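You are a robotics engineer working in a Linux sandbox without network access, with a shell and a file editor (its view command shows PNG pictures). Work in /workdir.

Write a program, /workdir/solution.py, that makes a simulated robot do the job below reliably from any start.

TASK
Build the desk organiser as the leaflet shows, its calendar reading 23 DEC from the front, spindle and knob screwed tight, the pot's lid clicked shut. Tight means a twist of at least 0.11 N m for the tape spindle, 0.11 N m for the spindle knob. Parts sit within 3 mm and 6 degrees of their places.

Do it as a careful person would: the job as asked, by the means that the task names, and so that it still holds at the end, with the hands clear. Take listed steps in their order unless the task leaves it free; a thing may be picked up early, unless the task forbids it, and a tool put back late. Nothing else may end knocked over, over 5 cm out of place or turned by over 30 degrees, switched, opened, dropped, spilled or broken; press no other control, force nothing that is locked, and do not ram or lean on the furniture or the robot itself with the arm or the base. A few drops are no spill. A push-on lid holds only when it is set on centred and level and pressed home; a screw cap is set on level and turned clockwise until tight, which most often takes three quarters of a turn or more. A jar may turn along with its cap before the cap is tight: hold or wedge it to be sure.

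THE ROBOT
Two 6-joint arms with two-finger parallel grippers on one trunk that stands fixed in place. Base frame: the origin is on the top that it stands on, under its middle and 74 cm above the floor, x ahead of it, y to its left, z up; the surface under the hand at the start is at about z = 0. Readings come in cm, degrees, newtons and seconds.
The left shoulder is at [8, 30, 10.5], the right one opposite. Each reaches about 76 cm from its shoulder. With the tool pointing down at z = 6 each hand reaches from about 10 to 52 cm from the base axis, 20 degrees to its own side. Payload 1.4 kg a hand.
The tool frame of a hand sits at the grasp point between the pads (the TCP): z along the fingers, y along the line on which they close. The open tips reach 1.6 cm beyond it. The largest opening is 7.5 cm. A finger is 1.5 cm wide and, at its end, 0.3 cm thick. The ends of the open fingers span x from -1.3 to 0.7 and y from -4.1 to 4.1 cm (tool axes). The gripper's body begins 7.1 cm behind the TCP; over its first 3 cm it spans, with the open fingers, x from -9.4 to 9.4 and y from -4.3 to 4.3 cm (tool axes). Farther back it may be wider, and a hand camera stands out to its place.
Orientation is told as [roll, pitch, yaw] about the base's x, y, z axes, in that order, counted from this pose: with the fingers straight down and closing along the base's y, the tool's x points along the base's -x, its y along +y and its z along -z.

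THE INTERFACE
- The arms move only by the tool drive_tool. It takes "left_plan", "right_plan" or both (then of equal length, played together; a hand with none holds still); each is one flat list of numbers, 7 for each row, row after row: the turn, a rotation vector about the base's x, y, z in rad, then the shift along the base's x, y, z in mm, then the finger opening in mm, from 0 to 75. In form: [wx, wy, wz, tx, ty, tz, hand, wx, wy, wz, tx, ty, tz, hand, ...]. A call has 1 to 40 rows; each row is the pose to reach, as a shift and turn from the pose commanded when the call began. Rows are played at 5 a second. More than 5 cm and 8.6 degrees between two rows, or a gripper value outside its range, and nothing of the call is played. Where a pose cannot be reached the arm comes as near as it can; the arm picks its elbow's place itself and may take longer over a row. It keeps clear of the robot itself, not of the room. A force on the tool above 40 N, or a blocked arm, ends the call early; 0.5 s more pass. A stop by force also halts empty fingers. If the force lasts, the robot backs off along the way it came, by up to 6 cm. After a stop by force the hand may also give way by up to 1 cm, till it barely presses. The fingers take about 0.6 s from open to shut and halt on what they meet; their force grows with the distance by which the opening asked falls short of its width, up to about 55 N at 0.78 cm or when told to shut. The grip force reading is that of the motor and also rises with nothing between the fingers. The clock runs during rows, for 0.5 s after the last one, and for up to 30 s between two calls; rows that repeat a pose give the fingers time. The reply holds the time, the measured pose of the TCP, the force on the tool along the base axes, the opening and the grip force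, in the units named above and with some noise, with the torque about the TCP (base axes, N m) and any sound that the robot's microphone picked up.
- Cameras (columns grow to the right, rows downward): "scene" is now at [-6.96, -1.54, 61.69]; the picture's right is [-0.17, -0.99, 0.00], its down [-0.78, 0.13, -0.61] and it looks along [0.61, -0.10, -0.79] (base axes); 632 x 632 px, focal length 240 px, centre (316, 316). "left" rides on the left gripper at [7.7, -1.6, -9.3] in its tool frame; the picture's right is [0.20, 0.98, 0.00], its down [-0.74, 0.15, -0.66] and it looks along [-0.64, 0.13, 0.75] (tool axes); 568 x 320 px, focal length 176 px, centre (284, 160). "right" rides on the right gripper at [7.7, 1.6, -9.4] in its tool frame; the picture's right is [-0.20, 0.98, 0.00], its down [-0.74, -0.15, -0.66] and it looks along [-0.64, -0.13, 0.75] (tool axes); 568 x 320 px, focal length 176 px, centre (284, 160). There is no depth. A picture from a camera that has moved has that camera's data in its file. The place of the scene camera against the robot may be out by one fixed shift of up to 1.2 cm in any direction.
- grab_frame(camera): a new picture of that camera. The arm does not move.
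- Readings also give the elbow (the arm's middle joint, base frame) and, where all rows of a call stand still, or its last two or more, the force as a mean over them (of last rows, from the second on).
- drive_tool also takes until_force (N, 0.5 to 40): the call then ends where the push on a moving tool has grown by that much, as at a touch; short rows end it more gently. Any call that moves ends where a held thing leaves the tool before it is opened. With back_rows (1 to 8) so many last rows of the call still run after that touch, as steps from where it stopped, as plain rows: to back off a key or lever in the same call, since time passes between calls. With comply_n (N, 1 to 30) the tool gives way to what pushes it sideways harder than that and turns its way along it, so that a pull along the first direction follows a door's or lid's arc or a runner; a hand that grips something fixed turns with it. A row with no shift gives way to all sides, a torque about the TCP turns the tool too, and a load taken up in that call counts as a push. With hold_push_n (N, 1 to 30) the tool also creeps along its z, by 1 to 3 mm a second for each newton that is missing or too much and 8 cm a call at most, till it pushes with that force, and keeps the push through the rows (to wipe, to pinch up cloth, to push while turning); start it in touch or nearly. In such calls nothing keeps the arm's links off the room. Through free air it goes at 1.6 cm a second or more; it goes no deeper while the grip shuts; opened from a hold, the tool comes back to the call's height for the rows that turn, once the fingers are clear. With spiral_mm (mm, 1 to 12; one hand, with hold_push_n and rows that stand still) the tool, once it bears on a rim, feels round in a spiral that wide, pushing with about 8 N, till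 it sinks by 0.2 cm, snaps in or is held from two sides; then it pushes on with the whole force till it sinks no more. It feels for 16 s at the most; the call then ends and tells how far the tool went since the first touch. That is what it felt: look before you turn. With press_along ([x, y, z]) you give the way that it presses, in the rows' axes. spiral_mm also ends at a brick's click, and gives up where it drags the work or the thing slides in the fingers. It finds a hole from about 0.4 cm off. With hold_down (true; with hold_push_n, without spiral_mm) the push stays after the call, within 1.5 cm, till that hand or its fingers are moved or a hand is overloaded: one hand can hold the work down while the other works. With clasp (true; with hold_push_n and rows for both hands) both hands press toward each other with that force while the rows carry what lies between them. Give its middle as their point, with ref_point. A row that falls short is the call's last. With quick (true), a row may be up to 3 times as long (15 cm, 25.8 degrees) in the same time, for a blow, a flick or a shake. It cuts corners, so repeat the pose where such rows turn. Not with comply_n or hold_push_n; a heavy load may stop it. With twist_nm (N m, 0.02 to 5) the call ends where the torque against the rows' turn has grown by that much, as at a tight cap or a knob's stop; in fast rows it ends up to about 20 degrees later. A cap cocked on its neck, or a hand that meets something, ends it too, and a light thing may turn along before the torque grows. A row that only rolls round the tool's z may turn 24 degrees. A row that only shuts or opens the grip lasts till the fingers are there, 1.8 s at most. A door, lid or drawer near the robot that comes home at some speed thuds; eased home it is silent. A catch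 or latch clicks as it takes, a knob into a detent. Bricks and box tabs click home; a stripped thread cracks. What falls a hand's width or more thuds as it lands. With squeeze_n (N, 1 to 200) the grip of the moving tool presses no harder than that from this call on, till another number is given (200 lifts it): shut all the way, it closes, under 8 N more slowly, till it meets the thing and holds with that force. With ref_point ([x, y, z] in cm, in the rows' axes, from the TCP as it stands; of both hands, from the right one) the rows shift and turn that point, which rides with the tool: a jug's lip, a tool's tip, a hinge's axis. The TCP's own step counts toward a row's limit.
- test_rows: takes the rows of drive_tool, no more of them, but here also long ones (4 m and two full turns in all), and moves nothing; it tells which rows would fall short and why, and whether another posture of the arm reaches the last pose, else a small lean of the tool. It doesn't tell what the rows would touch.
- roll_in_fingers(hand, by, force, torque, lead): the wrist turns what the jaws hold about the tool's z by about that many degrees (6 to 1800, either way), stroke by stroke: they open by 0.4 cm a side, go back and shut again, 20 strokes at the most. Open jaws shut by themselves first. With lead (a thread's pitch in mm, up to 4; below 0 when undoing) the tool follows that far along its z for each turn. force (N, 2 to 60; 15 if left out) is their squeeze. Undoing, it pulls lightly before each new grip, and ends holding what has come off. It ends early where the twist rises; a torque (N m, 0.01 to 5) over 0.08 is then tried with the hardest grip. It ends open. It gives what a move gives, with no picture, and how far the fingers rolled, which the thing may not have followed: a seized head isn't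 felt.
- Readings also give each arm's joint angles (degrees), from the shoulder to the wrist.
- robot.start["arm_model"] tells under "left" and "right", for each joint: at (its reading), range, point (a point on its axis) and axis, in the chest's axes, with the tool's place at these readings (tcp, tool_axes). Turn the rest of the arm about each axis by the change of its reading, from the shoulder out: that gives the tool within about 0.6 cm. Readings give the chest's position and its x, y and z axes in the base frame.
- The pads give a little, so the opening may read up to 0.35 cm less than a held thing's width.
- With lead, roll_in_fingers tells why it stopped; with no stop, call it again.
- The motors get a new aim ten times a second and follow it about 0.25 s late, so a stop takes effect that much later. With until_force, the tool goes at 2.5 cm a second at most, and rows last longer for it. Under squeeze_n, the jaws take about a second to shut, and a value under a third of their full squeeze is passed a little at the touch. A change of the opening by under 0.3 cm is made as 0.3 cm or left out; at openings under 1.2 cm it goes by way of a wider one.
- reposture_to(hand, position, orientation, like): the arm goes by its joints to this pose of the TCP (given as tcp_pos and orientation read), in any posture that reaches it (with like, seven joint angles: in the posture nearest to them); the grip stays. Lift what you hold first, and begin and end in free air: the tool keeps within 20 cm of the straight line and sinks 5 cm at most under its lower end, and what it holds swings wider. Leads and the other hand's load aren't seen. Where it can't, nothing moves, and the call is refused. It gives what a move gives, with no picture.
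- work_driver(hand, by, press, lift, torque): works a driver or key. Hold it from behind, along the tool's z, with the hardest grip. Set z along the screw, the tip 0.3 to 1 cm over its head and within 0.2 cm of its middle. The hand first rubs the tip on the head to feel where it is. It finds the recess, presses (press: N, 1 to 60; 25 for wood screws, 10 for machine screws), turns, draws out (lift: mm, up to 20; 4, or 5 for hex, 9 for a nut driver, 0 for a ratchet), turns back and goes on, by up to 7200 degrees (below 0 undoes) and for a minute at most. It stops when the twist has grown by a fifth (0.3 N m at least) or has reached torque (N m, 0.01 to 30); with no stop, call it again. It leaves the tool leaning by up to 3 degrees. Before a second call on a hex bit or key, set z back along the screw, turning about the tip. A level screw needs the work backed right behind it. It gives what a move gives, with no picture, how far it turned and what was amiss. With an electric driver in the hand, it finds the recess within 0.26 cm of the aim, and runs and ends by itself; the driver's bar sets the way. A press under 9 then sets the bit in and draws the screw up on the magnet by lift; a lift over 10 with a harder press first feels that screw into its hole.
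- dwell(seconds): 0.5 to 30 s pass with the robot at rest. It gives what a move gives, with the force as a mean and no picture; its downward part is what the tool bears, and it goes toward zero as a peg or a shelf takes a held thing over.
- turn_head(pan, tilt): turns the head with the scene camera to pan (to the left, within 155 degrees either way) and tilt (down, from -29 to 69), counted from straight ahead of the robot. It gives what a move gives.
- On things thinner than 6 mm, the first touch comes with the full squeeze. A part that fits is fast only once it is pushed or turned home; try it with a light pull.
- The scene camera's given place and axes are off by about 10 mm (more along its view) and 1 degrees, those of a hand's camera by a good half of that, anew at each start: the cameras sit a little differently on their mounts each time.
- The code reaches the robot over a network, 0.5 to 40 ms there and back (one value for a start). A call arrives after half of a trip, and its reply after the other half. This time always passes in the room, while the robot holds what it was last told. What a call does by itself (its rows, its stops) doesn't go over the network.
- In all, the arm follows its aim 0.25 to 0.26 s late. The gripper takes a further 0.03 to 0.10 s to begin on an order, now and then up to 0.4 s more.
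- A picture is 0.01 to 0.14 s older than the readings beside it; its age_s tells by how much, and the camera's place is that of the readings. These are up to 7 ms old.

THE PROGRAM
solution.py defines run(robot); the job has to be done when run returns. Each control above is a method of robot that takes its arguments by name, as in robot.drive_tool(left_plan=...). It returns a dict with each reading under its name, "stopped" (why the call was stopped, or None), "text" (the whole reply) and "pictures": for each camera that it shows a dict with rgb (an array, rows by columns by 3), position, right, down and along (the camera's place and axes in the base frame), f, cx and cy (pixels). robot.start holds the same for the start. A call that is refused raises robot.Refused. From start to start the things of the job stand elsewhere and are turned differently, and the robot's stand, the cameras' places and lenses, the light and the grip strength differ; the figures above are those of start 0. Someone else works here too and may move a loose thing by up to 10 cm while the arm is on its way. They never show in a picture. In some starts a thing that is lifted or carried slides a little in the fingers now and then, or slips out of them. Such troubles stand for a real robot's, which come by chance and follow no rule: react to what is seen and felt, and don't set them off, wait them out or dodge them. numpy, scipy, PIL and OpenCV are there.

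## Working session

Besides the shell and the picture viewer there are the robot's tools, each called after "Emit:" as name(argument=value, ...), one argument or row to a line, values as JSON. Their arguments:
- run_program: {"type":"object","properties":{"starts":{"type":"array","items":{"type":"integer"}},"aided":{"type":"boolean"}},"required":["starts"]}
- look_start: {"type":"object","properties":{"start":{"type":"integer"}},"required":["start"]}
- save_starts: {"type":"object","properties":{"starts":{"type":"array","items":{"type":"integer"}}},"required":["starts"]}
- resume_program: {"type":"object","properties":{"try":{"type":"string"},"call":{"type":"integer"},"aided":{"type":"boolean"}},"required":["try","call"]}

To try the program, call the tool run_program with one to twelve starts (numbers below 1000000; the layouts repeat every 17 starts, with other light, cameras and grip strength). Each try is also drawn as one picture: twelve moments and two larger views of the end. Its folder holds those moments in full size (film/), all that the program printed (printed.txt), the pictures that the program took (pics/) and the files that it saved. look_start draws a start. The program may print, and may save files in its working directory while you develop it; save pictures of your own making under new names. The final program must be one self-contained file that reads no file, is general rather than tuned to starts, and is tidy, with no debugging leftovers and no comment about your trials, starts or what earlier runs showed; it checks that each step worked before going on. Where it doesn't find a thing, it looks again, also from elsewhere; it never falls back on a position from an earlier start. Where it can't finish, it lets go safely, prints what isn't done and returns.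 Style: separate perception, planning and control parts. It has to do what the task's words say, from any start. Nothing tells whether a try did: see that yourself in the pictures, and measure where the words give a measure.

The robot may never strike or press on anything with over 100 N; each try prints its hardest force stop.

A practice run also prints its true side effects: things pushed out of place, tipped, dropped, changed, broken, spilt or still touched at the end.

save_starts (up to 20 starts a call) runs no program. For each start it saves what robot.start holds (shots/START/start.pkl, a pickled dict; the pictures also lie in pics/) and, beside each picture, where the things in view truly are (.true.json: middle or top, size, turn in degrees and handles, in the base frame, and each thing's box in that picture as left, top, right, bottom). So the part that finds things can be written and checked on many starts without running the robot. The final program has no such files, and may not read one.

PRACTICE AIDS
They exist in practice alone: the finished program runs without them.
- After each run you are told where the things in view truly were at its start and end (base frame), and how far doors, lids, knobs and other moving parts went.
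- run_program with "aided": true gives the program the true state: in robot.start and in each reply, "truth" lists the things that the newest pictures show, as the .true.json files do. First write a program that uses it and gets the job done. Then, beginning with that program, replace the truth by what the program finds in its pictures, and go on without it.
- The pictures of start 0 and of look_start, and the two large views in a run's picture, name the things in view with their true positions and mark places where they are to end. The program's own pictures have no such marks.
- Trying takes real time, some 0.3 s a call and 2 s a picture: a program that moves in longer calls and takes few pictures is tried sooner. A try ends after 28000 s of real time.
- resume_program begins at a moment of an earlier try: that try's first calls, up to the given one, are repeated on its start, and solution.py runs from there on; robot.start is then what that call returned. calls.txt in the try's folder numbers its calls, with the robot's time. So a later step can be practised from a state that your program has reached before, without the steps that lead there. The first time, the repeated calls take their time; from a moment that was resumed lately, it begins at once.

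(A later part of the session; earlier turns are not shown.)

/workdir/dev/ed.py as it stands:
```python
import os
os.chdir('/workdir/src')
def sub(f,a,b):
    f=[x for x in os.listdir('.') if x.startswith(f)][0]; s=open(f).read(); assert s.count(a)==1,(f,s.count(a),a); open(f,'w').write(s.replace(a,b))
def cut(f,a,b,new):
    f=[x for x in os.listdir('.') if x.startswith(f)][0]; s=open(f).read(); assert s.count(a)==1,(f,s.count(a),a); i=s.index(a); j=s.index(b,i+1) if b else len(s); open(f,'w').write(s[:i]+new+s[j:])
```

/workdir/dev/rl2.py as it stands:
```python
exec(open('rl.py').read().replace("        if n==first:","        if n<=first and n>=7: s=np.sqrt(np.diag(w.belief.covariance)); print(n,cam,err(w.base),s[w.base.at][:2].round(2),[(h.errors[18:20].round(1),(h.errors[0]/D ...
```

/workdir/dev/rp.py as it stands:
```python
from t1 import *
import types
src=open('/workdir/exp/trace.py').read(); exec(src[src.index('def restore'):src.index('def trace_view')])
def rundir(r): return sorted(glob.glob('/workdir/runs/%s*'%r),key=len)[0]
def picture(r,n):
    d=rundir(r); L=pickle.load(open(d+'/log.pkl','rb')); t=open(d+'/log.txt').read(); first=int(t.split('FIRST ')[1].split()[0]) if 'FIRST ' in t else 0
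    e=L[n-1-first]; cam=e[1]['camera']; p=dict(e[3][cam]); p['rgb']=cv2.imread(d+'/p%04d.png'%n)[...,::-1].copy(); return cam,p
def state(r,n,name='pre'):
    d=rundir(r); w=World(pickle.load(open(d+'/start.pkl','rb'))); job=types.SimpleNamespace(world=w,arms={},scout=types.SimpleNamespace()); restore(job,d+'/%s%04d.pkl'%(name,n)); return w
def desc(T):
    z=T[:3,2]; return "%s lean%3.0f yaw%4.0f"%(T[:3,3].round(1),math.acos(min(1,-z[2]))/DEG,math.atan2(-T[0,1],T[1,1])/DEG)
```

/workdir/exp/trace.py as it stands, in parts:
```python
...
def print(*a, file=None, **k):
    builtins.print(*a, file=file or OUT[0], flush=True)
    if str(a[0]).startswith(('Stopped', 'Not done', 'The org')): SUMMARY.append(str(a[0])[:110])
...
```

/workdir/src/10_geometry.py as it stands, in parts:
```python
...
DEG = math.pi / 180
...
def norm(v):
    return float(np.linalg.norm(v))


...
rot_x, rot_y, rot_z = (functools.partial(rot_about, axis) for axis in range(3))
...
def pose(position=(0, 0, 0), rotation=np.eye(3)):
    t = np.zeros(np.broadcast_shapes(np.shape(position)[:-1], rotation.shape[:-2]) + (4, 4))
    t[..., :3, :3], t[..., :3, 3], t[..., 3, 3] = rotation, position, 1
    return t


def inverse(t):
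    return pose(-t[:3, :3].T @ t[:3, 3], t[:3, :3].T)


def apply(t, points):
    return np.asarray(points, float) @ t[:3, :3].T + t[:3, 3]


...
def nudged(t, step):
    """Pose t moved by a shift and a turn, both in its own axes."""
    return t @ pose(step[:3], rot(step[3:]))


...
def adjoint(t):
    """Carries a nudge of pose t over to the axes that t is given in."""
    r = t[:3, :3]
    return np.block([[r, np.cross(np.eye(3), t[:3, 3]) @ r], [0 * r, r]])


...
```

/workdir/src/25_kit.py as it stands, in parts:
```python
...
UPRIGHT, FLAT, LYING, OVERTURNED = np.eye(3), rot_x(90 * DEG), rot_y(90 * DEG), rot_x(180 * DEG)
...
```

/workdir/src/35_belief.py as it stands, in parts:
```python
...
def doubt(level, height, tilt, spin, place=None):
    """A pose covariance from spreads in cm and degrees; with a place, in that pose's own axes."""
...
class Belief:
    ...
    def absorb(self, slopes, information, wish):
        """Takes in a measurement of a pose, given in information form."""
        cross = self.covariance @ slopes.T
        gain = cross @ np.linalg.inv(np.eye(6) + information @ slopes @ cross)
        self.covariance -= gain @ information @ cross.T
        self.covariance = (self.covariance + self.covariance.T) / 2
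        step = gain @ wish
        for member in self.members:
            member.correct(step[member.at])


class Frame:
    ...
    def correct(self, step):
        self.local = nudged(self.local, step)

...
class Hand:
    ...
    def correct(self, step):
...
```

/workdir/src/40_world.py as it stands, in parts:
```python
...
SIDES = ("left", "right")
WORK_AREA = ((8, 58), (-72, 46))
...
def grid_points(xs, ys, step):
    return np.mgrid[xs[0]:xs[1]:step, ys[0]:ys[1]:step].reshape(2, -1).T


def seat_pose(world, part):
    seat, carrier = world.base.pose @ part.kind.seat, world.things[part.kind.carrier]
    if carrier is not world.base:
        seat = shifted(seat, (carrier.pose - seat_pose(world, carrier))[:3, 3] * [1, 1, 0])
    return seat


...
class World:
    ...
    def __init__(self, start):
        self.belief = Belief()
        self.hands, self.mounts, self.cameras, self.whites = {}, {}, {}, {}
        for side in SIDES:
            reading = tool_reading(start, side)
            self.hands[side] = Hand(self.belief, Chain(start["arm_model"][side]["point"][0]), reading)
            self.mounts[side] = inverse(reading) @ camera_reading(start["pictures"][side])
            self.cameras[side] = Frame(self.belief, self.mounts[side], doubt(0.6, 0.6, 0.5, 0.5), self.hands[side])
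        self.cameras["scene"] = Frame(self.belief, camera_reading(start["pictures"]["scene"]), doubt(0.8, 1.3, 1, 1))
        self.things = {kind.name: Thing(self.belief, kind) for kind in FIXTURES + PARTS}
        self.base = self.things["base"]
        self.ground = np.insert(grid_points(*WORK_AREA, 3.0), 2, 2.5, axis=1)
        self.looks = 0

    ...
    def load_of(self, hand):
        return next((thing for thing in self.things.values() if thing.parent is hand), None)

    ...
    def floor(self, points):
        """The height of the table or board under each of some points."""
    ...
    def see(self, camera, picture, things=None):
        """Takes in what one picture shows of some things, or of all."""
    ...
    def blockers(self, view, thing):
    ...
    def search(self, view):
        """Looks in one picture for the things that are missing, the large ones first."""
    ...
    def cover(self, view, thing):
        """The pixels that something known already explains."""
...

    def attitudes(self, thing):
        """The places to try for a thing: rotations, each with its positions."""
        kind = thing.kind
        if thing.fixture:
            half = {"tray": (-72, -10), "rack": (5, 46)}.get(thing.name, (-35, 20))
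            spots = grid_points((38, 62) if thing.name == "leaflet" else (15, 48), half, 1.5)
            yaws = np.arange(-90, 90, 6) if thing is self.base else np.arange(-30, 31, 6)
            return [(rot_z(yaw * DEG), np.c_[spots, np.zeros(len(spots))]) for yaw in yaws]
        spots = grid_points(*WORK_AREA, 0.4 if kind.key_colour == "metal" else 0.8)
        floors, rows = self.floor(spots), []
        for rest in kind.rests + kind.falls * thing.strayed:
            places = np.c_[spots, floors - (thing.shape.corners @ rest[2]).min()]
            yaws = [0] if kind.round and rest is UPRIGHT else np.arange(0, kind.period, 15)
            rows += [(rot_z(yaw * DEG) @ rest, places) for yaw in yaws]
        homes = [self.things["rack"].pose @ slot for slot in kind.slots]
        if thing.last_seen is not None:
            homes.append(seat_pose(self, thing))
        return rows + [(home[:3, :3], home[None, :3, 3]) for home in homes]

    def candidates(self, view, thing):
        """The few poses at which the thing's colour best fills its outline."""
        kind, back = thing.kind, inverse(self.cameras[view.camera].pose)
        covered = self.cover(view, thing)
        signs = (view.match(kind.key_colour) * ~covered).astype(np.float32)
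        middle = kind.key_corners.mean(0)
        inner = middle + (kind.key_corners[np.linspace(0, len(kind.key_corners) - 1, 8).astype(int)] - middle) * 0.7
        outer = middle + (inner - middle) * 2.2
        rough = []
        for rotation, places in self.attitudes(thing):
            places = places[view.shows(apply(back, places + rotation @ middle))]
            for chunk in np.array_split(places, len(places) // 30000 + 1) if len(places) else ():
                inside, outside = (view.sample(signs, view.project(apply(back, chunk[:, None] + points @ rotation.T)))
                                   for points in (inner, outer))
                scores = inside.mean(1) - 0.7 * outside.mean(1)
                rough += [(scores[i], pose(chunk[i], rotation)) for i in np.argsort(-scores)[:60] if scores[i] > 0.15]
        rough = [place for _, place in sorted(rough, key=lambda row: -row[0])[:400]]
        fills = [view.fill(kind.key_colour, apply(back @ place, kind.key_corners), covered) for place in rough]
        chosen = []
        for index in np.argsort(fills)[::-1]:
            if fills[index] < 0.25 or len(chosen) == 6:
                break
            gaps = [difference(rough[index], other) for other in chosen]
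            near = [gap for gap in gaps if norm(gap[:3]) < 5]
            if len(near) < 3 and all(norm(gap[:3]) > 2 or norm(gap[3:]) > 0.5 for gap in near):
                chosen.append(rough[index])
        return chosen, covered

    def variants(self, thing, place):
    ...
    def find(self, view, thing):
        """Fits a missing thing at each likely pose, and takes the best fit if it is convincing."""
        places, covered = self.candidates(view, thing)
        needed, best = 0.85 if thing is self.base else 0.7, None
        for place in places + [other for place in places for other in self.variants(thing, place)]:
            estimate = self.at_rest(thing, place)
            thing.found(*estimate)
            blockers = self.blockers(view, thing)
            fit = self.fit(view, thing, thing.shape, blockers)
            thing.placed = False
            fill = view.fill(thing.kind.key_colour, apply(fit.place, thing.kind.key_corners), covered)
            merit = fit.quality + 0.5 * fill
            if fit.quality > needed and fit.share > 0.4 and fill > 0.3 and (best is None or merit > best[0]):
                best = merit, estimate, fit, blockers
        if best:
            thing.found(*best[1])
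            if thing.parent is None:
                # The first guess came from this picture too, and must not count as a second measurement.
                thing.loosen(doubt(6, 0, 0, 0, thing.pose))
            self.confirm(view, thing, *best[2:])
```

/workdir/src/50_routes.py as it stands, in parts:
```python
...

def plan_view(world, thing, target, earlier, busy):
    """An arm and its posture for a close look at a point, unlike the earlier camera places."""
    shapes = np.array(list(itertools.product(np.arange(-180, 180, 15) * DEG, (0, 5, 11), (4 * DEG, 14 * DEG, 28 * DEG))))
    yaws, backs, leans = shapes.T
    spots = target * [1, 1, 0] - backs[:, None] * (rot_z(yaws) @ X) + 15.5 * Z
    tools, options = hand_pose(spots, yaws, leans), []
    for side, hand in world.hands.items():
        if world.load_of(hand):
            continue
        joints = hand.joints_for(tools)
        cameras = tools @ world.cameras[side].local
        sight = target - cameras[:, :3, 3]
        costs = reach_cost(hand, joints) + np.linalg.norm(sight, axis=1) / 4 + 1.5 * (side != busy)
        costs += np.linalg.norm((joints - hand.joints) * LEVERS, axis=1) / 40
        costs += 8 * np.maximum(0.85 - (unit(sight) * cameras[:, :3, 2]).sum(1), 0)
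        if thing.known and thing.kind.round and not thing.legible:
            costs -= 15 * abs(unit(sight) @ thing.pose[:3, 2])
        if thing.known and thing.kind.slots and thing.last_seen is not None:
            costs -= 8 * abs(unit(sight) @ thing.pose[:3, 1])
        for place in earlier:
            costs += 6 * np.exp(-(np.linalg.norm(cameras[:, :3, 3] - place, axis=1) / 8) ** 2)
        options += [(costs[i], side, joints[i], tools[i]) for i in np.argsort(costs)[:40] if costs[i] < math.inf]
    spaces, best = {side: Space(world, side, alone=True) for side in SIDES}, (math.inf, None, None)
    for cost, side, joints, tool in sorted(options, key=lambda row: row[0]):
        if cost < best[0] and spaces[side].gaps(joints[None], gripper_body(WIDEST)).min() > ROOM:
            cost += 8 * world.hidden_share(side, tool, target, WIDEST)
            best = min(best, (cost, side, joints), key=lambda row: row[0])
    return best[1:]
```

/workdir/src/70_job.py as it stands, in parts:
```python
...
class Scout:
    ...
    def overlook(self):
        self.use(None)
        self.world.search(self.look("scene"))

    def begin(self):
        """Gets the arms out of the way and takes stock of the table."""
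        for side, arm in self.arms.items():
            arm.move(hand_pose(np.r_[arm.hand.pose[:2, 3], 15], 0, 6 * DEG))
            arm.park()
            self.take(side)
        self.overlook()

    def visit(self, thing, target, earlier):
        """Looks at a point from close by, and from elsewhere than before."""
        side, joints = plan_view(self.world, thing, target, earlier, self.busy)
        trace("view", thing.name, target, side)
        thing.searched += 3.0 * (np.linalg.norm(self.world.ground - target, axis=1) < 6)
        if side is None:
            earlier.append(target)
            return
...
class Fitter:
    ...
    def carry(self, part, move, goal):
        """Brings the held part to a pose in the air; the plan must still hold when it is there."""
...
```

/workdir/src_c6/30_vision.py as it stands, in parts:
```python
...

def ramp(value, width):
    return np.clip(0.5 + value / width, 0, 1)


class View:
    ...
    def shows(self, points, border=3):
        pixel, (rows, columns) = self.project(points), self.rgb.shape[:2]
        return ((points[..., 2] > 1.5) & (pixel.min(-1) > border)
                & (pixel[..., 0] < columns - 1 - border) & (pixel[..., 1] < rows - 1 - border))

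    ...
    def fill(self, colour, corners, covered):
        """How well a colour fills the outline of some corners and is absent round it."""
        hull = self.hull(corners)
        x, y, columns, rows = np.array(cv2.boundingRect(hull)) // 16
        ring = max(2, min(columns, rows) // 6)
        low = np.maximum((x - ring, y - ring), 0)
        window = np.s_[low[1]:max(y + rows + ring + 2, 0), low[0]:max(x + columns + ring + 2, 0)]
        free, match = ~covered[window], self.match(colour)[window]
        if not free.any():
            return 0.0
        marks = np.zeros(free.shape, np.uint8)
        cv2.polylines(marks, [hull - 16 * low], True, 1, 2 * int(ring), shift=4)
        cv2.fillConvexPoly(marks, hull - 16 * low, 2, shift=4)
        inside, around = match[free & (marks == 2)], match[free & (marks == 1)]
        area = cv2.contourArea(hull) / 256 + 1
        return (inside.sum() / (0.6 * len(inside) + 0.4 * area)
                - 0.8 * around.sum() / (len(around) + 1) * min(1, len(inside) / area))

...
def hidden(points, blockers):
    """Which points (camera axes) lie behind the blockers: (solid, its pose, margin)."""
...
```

```bash
cd /workdir/dev; export OMP_NUM_THREADS=1; python3 - <<'E'
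from ed import *
sub('35','''        self.covariance -= gain @ information @ cross.T
        self.covariance = (self.covariance + self.covariance.T) / 2
        step = gain @ wish
        for member in self.members:
            member.correct(step[member.at])
''','''        step, carry = gain @ wish, np.eye(len(gain))
        for member in self.members:
            member.correct(step[member.at])
            if isinstance(member, Frame):
                carry[member.at, member.at] = adjoint(inverse(nudged(np.eye(4), step[member.at])))
        covariance = carry @ (self.covariance - gain @ information @ cross.T) @ carry.T
        self.covariance = (covariance + covariance.T) / 2
''')
sub('35','''        """Takes in a measurement of a pose, given in information form."""''','''        """Takes in a measurement of a pose, given in information form, and carries the
        covariance over to the corrected axes of each frame."""''')
sub('40','doubt(0.8, 1.3, 1, 1))','doubt(1.0, 1.4, 1, 1))')
E
python3 rl2.py 020_start40 | sed 's/array//g; s/np.float64//g'
A="020_start34 020_start37 020_start38 020_start39 020_start40 020_start43"; B="020_start44 020_start48 020_start52 020_start54 020_start58 020_start69"
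(python3 rl.py $A > /tmp/a.txt & python3 rl.py $B > /tmp/b.txt; wait); cat /tmp/a.txt /tmp/b.txt
```

```text
7 scene [0.3 3. ] [0.93 0.92] [(([0., 0.]), (0.0)), (([0., 0.]), (-0.0))] [-0.005  0.033 -0.136  0.016 -0.007 -0.018]
9 right [-0.4  1.2] [0.65 0.64] [(([0., 0.]), (0.0)), (([0.4, 0.9]), (0.9))] [ 1.239  0.281 -0.332  0.015  0.001 -0.006]
11 right [-0.4  1.1] [0.61 0.59] [(([0., 0.]), (0.0)), (([0.3, 0.9]), (1.0))] [ 1.259  0.151 -0.274  0.015  0.002 -0.002]
14 left [-0.3  0.8] [0.5 0.5] [(([-0.1,  0.3]), (0.2)), (([0.4, 0.7]), (0.9))] [ 1.4    0.045 -0.162  0.015  0.003  0.   ]
16 left [-0.4  0.8] [0.48 0.48] [(([0. , 0.4]), (0.6)), (([0.3, 0.7]), (0.9))] [ 1.462  0.124 -0.197  0.015  0.003  0.001]
18 left [-0.4  0.8] [0.48 0.48] [(([0.1, 0.4]), (0.6)), (([0.3, 0.7]), (0.9))] [ 1.482  0.16  -0.207  0.016  0.002  0.001]
020_start40  spindle True base[-0.4  0.8] div[-0.9  0.9] | pick: rel [ 0.  -0.  -0.1] own 0.1 seen ['r'] div[-0.9  0.9]
020_start34  spindle True base[-0.7 -0.4] div[-0.6 -0.2] | pick: rel [ 0.  -0.1 -0. ] own 0.0 seen [] div[-0.5 -0.2]
020_start37  spindle True base[-1.   0.2] div[-1.3  0.3] | pick: rel [-0.1 -0.1 -0. ] own 0.0 seen ['r'] div[-1.3  0.3]
020_start38  spindle True base[-0.8  0.1] div[-0.6  0.2] | pick: rel [-0.1 -0.1 -0. ] own 0.0 seen ['r'] div[-0.7  0.2]
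020_start39  spindle True base[0.2 0.4] div[0.2 0.5] | pick: rel [-0.1 -0.  -0.1] own 0.1 seen ['r'] div[0.3 0.4]
020_start40  spindle True base[-0.4  0.8] div[-0.9  0.9] | pick: rel [ 0.  -0.  -0.1] own 0.1 seen ['r'] div[-0.9  0.9]
020_start43  spindle True base[-0.6 -0.6] div[-0.3 -0.5] | pick: rel [-0.  -0.1  0. ] own 0.0 seen ['r'] div[-0.3 -0.5]
020_start44  spindle True base[0.1 0.5] div[-0.5  0.6] | pick: rel [ 0.6 -0.   0.2] own 0.4 seen [] div[-0.2  0.3]
020_start48  spindle True base[-0.6 -0.2] div[-0.7 -0.1] | pick: rel [ 0.4 -1.1 -0. ] own 0.4 seen [] div[-1.   0.1]
020_start52  spindle True base[ 0.3 -0.2] div[ 0.3 -0.1] | pick: rel [ 0.1  0.  -0. ] own 0.0 seen ['r'] div[ 0.3 -0.1]
020_start54  spindle True base[-0.2  0.4] div[-0.7  0.4] | pick: rel [-0.  -0.1  0. ] own 0.0 seen ['r'] div[-0.7  0.4]
020_start58  spindle True base[-0.   0.4] div[-0.5  0.5] | pick: rel [-0.  -0.2 -0.1] own 0.1 seen ['r'] div[-0.5  0.4]
020_start69  spindle True base[ 1.  -0.3] div[ 1.1 -0.2] | pick: rel [ 0.  -0.1  0. ] own 0.0 seen ['r'] div[ 1.1 -0.2]
```

```bash
cd /workdir/dev; export OMP_NUM_THREADS=1; python3 - <<'E'
from ed import *
sub('50','def plan_view(world, thing, target, earlier, busy):','def plan_view(world, thing, target, earlier, busy, sides):')
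sub('50','''    for side, hand in world.hands.items():
        if world.load_of(hand):
            continue
''','''    for side in sides:
        hand = world.hands[side]
''')
sub('50','for side in SIDES}, (math.inf, None, None)','for side in sides}, (math.inf, None, None)')
sub('70','''        self.overlook()

    def visit(self, thing, target, earlier):
        """Looks at a point from close by, and from elsewhere than before."""
        side, joints = plan_view(self.world, thing, target, earlier, self.busy)
''','''        self.overlook()
        for side, arm in self.arms.items():
            self.visit(self.world.base, arm.chain.foot * (1, 0.8, 0) + (22, 0, 2), [], [side])

    def visit(self, thing, target, earlier, sides=SIDES):
        """Looks at a point from close by with an empty hand, and from elsewhere than before."""
        sides = [side for side in sides if not self.world.load_of(self.world.hands[side])]
        side, joints = plan_view(self.world, thing, target, earlier, self.busy, sides)
''')
sub('70','''        """Gets the arms out of the way and takes stock of the table."""''','''        """Gets the arms out of the way, takes stock of the table, and lets each hand find its bearings."""''')
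cut('40','    def attitudes(self, thing):','        signs = (view','''    def guesses(self, thing):
        """The places to try for a thing, in groups. Each row of a group is a rotation with its positions."""
        kind = thing.kind
        if thing.fixture:
            half = {"tray": (-72, -10), "rack": (5, 46)}.get(thing.name, (-35, 20))
            spots = grid_points((38, 62) if thing.name == "leaflet" else (15, 48), half, 1.5)
            yaws = np.arange(-90, 90, 6) if thing is self.base else np.arange(-30, 31, 6)
            return [[(rot_z(yaw * DEG), np.c_[spots, np.zeros(len(spots))]) for yaw in yaws]]
        spots = grid_points(*WORK_AREA, 0.4 if kind.key_colour == "metal" else 0.8)
        floors = self.floor(spots)

        def resting(rests):
            return [(rot_z(yaw * DEG) @ rest, np.c_[spots, floors - (thing.shape.corners @ rest[2]).min()]) for rest in rests
                    for yaw in ([0] if kind.round and rest is UPRIGHT else range(0, kind.period, 15))]

        homes = [self.things["rack"].pose @ slot for slot in kind.slots]
        if thing.last_seen is not None:
            homes.append(seat_pose(self, thing))
        return [resting(kind.rests) + [(home[:3, :3], home[None, :3, 3]) for home in homes], resting(kind.falls * thing.strayed)]

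    def candidates(self, view, kind, guesses, covered):
        """The few guesses at which a thing's colour best fills its outline."""
        back = inverse(self.cameras[view.camera].pose)
''')
sub('40','for rotation, places in self.attitudes(thing):','for rotation, places in guesses:')
sub('40','''        return chosen, covered
''','''        return chosen
''')
sub('40','''        places, covered = self.candidates(view, thing)
''','''        covered = self.cover(view, thing)
        places = [place for group in self.guesses(thing) for place in self.candidates(view, thing.kind, group, covered)]
''')
sub('30','''                - 0.8 * around.sum()''','''                - AW.get(colour, 0.8) * around.sum()''')
sub('40','- 0.7 * outside.mean(1)','- (AW.get(kind.key_colour, 0.8) - 0.1) * outside.mean(1)')
sub('30','''def ramp(''','''AW = {}


def ramp(''')
E
cat > sp.py <<'E'
from rp import *
# rank of the true spindle among the candidates, for some weights of the surround
R=collections.defaultdict(list)
for run in sys.argv[1:]:
    d=rundir(run); S=sorted(glob.glob(d+'/snap*.pkl'))
    N=int(S[0][-8:-4]); k=0
    for f in sorted(glob.glob(d+'/pre*.pkl')):
        n=int(f[-8:-4])
        if n>N or k>4: break
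        if n<7: continue
        w=state(run,n); cam,p=picture(run,n); t=w.things['spindle']; t.placed=False; t.strayed=False; t.last_seen=None; v=w.see(cam,p)
        if n==7: w.search(v); t.placed=False
        r=state(run,N,'snap'); true=w.things['tray'].pose@inverse(r.things['tray'].pose)@r.things['spindle'].pose
        P=inverse(w.cameras[cam].pose)@true; pts=apply(P,t.shape.corners)
        if not v.shows(pts).all() or hidden(pts,w.blockers(v,t)).mean()>.3 or v.focal/P[2,3]<3.5: continue
        k+=1; cov=w.cover(v,t)
        for a in (0.8,1.1,1.5):
            AW['metal']=a; pl=w.candidates(v,t.kind,w.guesses(t)[0],cov); dist=[norm((x-true)[:3,3]) for x in pl]
            R[cam=='scene',a].append(min(dist+[9])<1.2)
for k in sorted(R): print(k,len(R[k]),sum(R[k]))
E
(python3 sp.py $(ls ../runs | grep 020_) > /tmp/a.txt & python3 sp.py $(ls ../runs | grep 016_) > /tmp/b.txt; wait); cat /tmp/a.txt /tmp/b.txt
```

```text
(False, 0.8) 37 16
(False, 1.1) 37 22
(False, 1.5) 37 24
(True, 0.8) 10 0
(True, 1.1) 10 5
(True, 1.5) 10 10
(False, 0.8) 39 26
(False, 1.1) 39 29
(False, 1.5) 39 27
(True, 0.8) 10 0
(True, 1.1) 10 6
(True, 1.5) 10 9
```

```bash
cd /workdir; ls; ls src dev exp; wc -l src/*.py; grep -n "AW" src/*.py
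```

```text
__pycache__
b.sh
dev
exp
mk.sh
pics
runs
shots
solution.py
src
src_c3
src_c4
src_c5
src_c6
start0
v
dev:
bl.py
bl2.py
bl3.py
bq.py
bq_016_start19.pkl
bq_016_start28.pkl
bs.py
bs2.py
c1.pkl
c1.py
c2.pkl
c2.py
c3.pkl
c3.py
c4.py
c5.py
cc.py
cl.py
col1.pkl
col7.pkl
d1.py
d10.py
d11.py
d2.py
d3.py
d4.py
d5.py
d6.py
d7.py
d8.py
d9.py
e4p.py
ed.py
f1.py
fk.py
fr.py
gb.py
hist.py
hon.py
jq.py
jr.py
jr2.py
k1.py
lg.sh
lib.py
m0.py
m1.py
m10.py
m2.py
m3.pkl
m3.py
m4.py
m5.pkl
m5.py
m6.pkl
m6.py
m7.py
m8.py
m8_1.pkl
m8_9.pkl
m9.py
mv.py
mw.py
ov.py
p1.py
p2.py
p3.py
pg.py
prof.py
q.py
q1.py
q2.py
q3.py
q4.py
qq.py
qz.py
r1.py
rl.py
rl2.py
rp.py
rt.py
sf.pkl
sf.py
sf2.py
sf3.py
sl.py
sp.py
t1.py
t2.py
trk.py
util.py
vs.py
vs2.pkl
vs2.py
vs3.pkl
vs3.py
vs4.py
z1.py
zm.py
zr.py
zs.py

exp:
common1.py
e1.py
e2.py
e3.py
e4.py
selfhook.py
trace.py

src:
00_head.py
10_geometry.py
20_shapes.py
24_gripper.py
25_kit.py
30_vision.py
35_belief.py
40_world.py
50_routes.py
55_moves.py
60_arm.py
70_job.py
    11 src/00_head.py
   165 src/10_geometry.py
   109 src/20_shapes.py
    45 src/24_gripper.py
   182 src/25_kit.py
   258 src/30_vision.py
   190 src/35_belief.py
   479 src/40_world.py
   180 src/50_routes.py
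   191 src/55_moves.py
   148 src/60_arm.py
   439 src/70_job.py
  2397 total
src/30_vision.py:21:AW = {}
src/30_vision.py:93:                - AW.get(colour, 0.8) * around.sum() / (len(around) + 1) * min(1, len(inside) / area))
src/40_world.py:433:                scores = inside.mean(1) - (AW.get(kind.key_colour, 0.8) - 0.1) * outside.mean(1)
```

```bash
cd /workdir; cat src/00_head.py src/10_geometry.py src/20_shapes.py
```

```text
import collections
import functools
import itertools
import math

import cv2
import numpy as np
from scipy import ndimage
from scipy.sparse.csgraph import dijkstra
from scipy.spatial import ConvexHull
from scipy.spatial.transform import Rotation
# ---------------------------------------------------------------------------
# Geometry (cm and radians; poses are 4 x 4 matrices)
# ---------------------------------------------------------------------------

DEG = math.pi / 180
X, Y, Z = np.eye(3)
TOOL_DOWN = np.diag([-1.0, 1.0, -1.0])


def unit(v):
    v = np.asarray(v, float)
    return v / np.maximum(np.linalg.norm(v, axis=-1, keepdims=True), 1e-12)


def norm(v):
    return float(np.linalg.norm(v))


def rot(vector):
    return cv2.Rodrigues(np.asarray(vector, float))[0]


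def rotvec(matrix):
    return Rotation.from_matrix(matrix[:3, :3]).as_rotvec()


def rot_about(axis, angle):
    i, j = (axis + 1) % 3, (axis + 2) % 3
    r = np.zeros(np.shape(angle) + (3, 3))
    r[..., axis, axis] = 1
    r[..., i, i] = r[..., j, j] = np.cos(angle)
    r[..., j, i] = np.sin(angle)
    r[..., i, j] = -r[..., j, i]
    return r


rot_x, rot_y, rot_z = (functools.partial(rot_about, axis) for axis in range(3))


def rot_between(a, b):
    """The shortest turn that takes direction a to direction b."""
    axis = np.cross(unit(a), unit(b))
    return rot(unit(axis) * math.atan2(norm(axis), unit(a) @ unit(b)))


def pose(position=(0, 0, 0), rotation=np.eye(3)):
    t = np.zeros(np.broadcast_shapes(np.shape(position)[:-1], rotation.shape[:-2]) + (4, 4))
    t[..., :3, :3], t[..., :3, 3], t[..., 3, 3] = rotation, position, 1
    return t


def inverse(t):
    return pose(-t[:3, :3].T @ t[:3, 3], t[:3, :3].T)


def apply(t, points):
    return np.asarray(points, float) @ t[:3, :3].T + t[:3, 3]


def apply_each(poses, points):
    return points @ poses[:, :3, :3].swapaxes(1, 2) + poses[:, None, :3, 3]


def shifted(t, shift):
    return pose(t[..., :3, 3] + shift, t[..., :3, :3])


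def turned(t, rotation, about):
    """Pose t turned about a point."""
    return pose(about + rotation @ (t[:3, 3] - about), rotation @ t[:3, :3])


def nudged(t, step):
    """Pose t moved by a shift and a turn, both in its own axes."""
    return t @ pose(step[:3], rot(step[3:]))


def difference(a, b):
    """The step that nudges pose a into pose b."""
    d = inverse(a) @ b
    return np.r_[d[:3, 3], rotvec(d)]


def adjoint(t):
    """Carries a nudge of pose t over to the axes that t is given in."""
    r = t[:3, :3]
    return np.block([[r, np.cross(np.eye(3), t[:3, 3]) @ r], [0 * r, r]])


def between(a, b, share):
    return nudged(a, share * difference(a, b))


def yaw_of(t):
    return math.atan2(t[1, 0], t[0, 0])


def wrap(angle, period=2 * math.pi):
    return (angle + period / 2) % period - period / 2


def angle_between(a, b):
    return math.acos(float(np.clip(unit(a) @ unit(b), -1, 1)))


def hand_pose(position, yaw=0.0, lean=0.0):
    """A tool pose; lean swings the fingers from straight down toward the heading."""
    return pose(position, rot_z(yaw) @ rot_y(-lean) @ TOOL_DOWN)


class Chain:
    """Kinematics of one arm: turret, shoulder, elbow, wrist pitch, wrist yaw and roll."""

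    SHOULDER = np.array([2.0, 0.0, 10.49])
    UPPER, FORE, WRIST = 26.4, 25.22, 7.4
    TOOL = np.array([4.4, 0.0, 16.634])
    BEND = 13.77 * DEG
    LOW = np.array([-120, -60, 32, -87, -70, -117]) * DEG
    HIGH = np.array([120, 100, 160, 87.5, 70, 117]) * DEG

    def __init__(self, foot):
        self.foot = np.array([foot[0], foot[1], 0.0])
        self.low, self.high = self.LOW, self.HIGH

    def allow_for(self, offsets):
        """Narrows the ranges, which hold for the readings as well as for the true angles."""
        self.low, self.high = self.LOW - np.minimum(offsets, 0), self.HIGH - np.maximum(offsets, 0)

    def frames(self, joints):
        """Points on the six joint axes, the axes, and the tool pose."""
        q = np.moveaxis(joints, -1, 0)
        turret = rot_z(q[0])
        shoulder = self.foot + turret @ self.SHOULDER
        elbow = shoulder + turret @ rot_y(q[1]) @ Z * self.UPPER
        wrist = elbow + turret @ rot_y(q[1] + q[2] - self.BEND) @ Z * self.FORE
        pitched = turret @ rot_y(q[1] + q[2] + q[3])
        centre = wrist + pitched @ Z * self.WRIST
        rotation = pitched @ rot_x(q[4]) @ rot_z(q[5])
        side = turret @ Y
        points = np.stack([self.foot + 0 * side, shoulder, elbow, wrist, centre, centre], -2)
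        axes = np.stack([turret @ Z, side, side, side, pitched @ X, rotation @ Z], -2)
        return points, axes, pose(centre + rotation @ self.TOOL, rotation)

    def forward(self, joints):
        return self.frames(joints)[2]

    def solve(self, tool):
        """Joint angles for a tool pose; beyond its length the arm is stretched."""
        x, y, z = np.moveaxis(tool[..., :3, 3] - tool[..., :3, :3] @ self.TOOL - self.foot, -1, 0)
        turret = np.arctan2(y, x)
        r = rot_z(-turret) @ tool[..., :3, :3]
        pitch = np.arctan2(r[..., 0, 2], r[..., 2, 2]) % (2 * math.pi)
        out = np.hypot(x, y) - self.SHOULDER[0] - self.WRIST * np.sin(pitch)
        up = z - self.SHOULDER[2] - self.WRIST * np.cos(pitch)
        cosine = (out ** 2 + up ** 2 - self.UPPER ** 2 - self.FORE ** 2) / (2 * self.UPPER * self.FORE)
        bend = np.arccos(np.clip(cosine, -1, 1))
        shoulder = np.arctan2(out, up) - np.arctan2(self.FORE * np.sin(bend), self.UPPER + self.FORE * np.cos(bend))
        elbow = bend + self.BEND
        return np.stack([turret, shoulder, elbow, pitch - shoulder - elbow,
                         -np.arcsin(np.clip(r[..., 1, 2], -1, 1)), np.arctan2(r[..., 1, 0], r[..., 1, 1])], -1)

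    def margin(self, joints):
        """How far the nearest joint is from its end; below zero when out of reach.
        A nearly straight elbow adds little to the reach, so its last degrees count less."""
        return np.minimum((joints - self.low) / (1, 1, 3, 1, 1, 1), self.high - joints).min(-1)
# ---------------------------------------------------------------------------
# Shapes: convex solids, and the edges by which a camera can locate them
# ---------------------------------------------------------------------------

UNSEEN, OUTLINE, SHADE = 0, 1, 2


def edge_rows(start, end, face_a, face_b, alone, both, step=0.25, trim=0.1):
    """Samples along one edge: point, tangent, the normals of its two faces, and how
    it looks when one of the faces is in view (alone) or both are."""
    start, end = np.asarray(start, float), np.asarray(end, float)
    length = norm(end - start)
    trim = trim if length > 1 else 0
    count = max(1, round((length - 2 * trim) / step))
    along = trim + (length - 2 * trim) * (np.arange(count) + 0.5) / count
    tangent = (end - start) / length
    rest = np.r_[tangent, face_a, face_b, alone, both, (length - 2 * trim) / count]
    return np.c_[start + along[:, None] * tangent, np.tile(rest, (count, 1))]


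def rim_edges(polygon, z, alone, both, up=1, step=0.25):
    """The rim of a hole in a level face; the polygon runs anticlockwise."""
    corners = np.c_[polygon, np.full(len(polygon), z)]
    return np.vstack([edge_rows(a, b, up * Z, unit(np.cross(Z, b - a)), alone, both, step)
                      for a, b in zip(corners, np.roll(corners, -1, axis=0))])


def circle(radius, centre=(0, 0), sides=32):
    angles = 2 * math.pi * np.arange(sides) / sides
    return np.c_[np.cos(angles), np.sin(angles)] * radius + centre


def rectangle(length, width, centre=(0, 0)):
    return np.array([[-1, -1], [1, -1], [1, 1], [-1, 1]]) * [length / 2, width / 2] + centre


class Solid:
    """The convex hull of some corners."""

    def __init__(self, corners):
        self.hull = ConvexHull(np.asarray(corners, float))
        self.corners = self.hull.points[self.hull.vertices]
        _, first = np.unique(self.hull.equations.round(4) + 0.0, axis=0, return_index=True)
        self.planes = self.hull.equations[first]
        self.centre = (self.corners.min(0) + self.corners.max(0)) / 2
        self.radius = np.linalg.norm(self.corners - self.centre, axis=1).max()

    def edges(self, step=0.25):
        hull, rows = self.hull, []
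        for face, neighbours in enumerate(hull.neighbors):
            for corner, other in enumerate(neighbours):
                a, b = hull.equations[face, :3], hull.equations[other, :3]
                if other > face and a @ b < 0.9999:
                    ends = hull.points[np.delete(hull.simplices[face], corner)]
                    rows.append(edge_rows(*ends, a, b, OUTLINE, SHADE if a @ b < 0.75 else UNSEEN, step))
        return np.vstack(rows)

    def surface(self, step):
        """Points spread over the faces."""
        rows = [self.corners]
        for plane in self.planes:
            face = self.corners[abs(self.corners @ plane[:3] + plane[3]) < 1e-3]
            count = math.ceil(np.linalg.norm(face - face[0], axis=1).max() / step * 2)
            u, v = (np.array(np.triu_indices(count + 1)) / count)[..., None]
            points = np.vstack([face[0] + u * (a - face[0]) + (1 - v) * (b - face[0])
                                for a, b in itertools.combinations(face[1:], 2)])
            rows.append(points[np.unique((points / step).round(), axis=0, return_index=True)[1]])
        points = np.vstack(rows)
        return points[np.unique((points / min(step / 2.5, 0.25 + step / 8)).round(), axis=0, return_index=True)[1]]

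    def distance(self, points):
        """Below zero inside; outside it is never more than the true distance."""
        return (points @ self.planes[:, :3].T + self.planes[:, 3]).max(-1)

    def hides(self, eye, points, margin):
        """Which sight lines from the eye to the points pass through the grown solid."""
        outside = self.planes[:, :3] @ eye + self.planes[:, 3] - margin
        rate = (points - eye) @ self.planes[:, :3].T
        crossing = -outside / np.where(abs(rate) < 1e-9, 1e-9, rate)
        enter = np.where(rate < 0, crossing, 0).max(1)
        return enter < np.where(rate >= 0, crossing, 1).min(1)


def prism(polygon, low, high):
    return Solid([(x, y, z) for x, y in polygon for z in (low, high)])


def turned_solid(*profile):
    """A round solid from pairs of radius and height."""
    return Solid([(x, y, z) for radius, z in profile for x, y in circle(radius)])


def box(low, high):
    return Solid(list(itertools.product(*zip(low, high))))


class Shape:
    """A rigid thing of one colour: its solids and its edges."""

    def __init__(self, colour, solids, marks=(), plain=(), step=0.25, edges=None):
        self.colour = colour
        self.solids = list(solids) + list(plain)
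        self.edges = np.vstack([s.edges(step) for s in solids] + list(marks)) if edges is None else edges
        self.corners = np.vstack([s.corners for s in self.solids] or [self.edges[:, :3]])
        self.size = np.ptp(self.corners, axis=0)
        self.radius = np.linalg.norm(self.corners, axis=1).max()

    def distance(self, points):
        return np.min([s.distance(points) for s in self.solids], axis=0)
```

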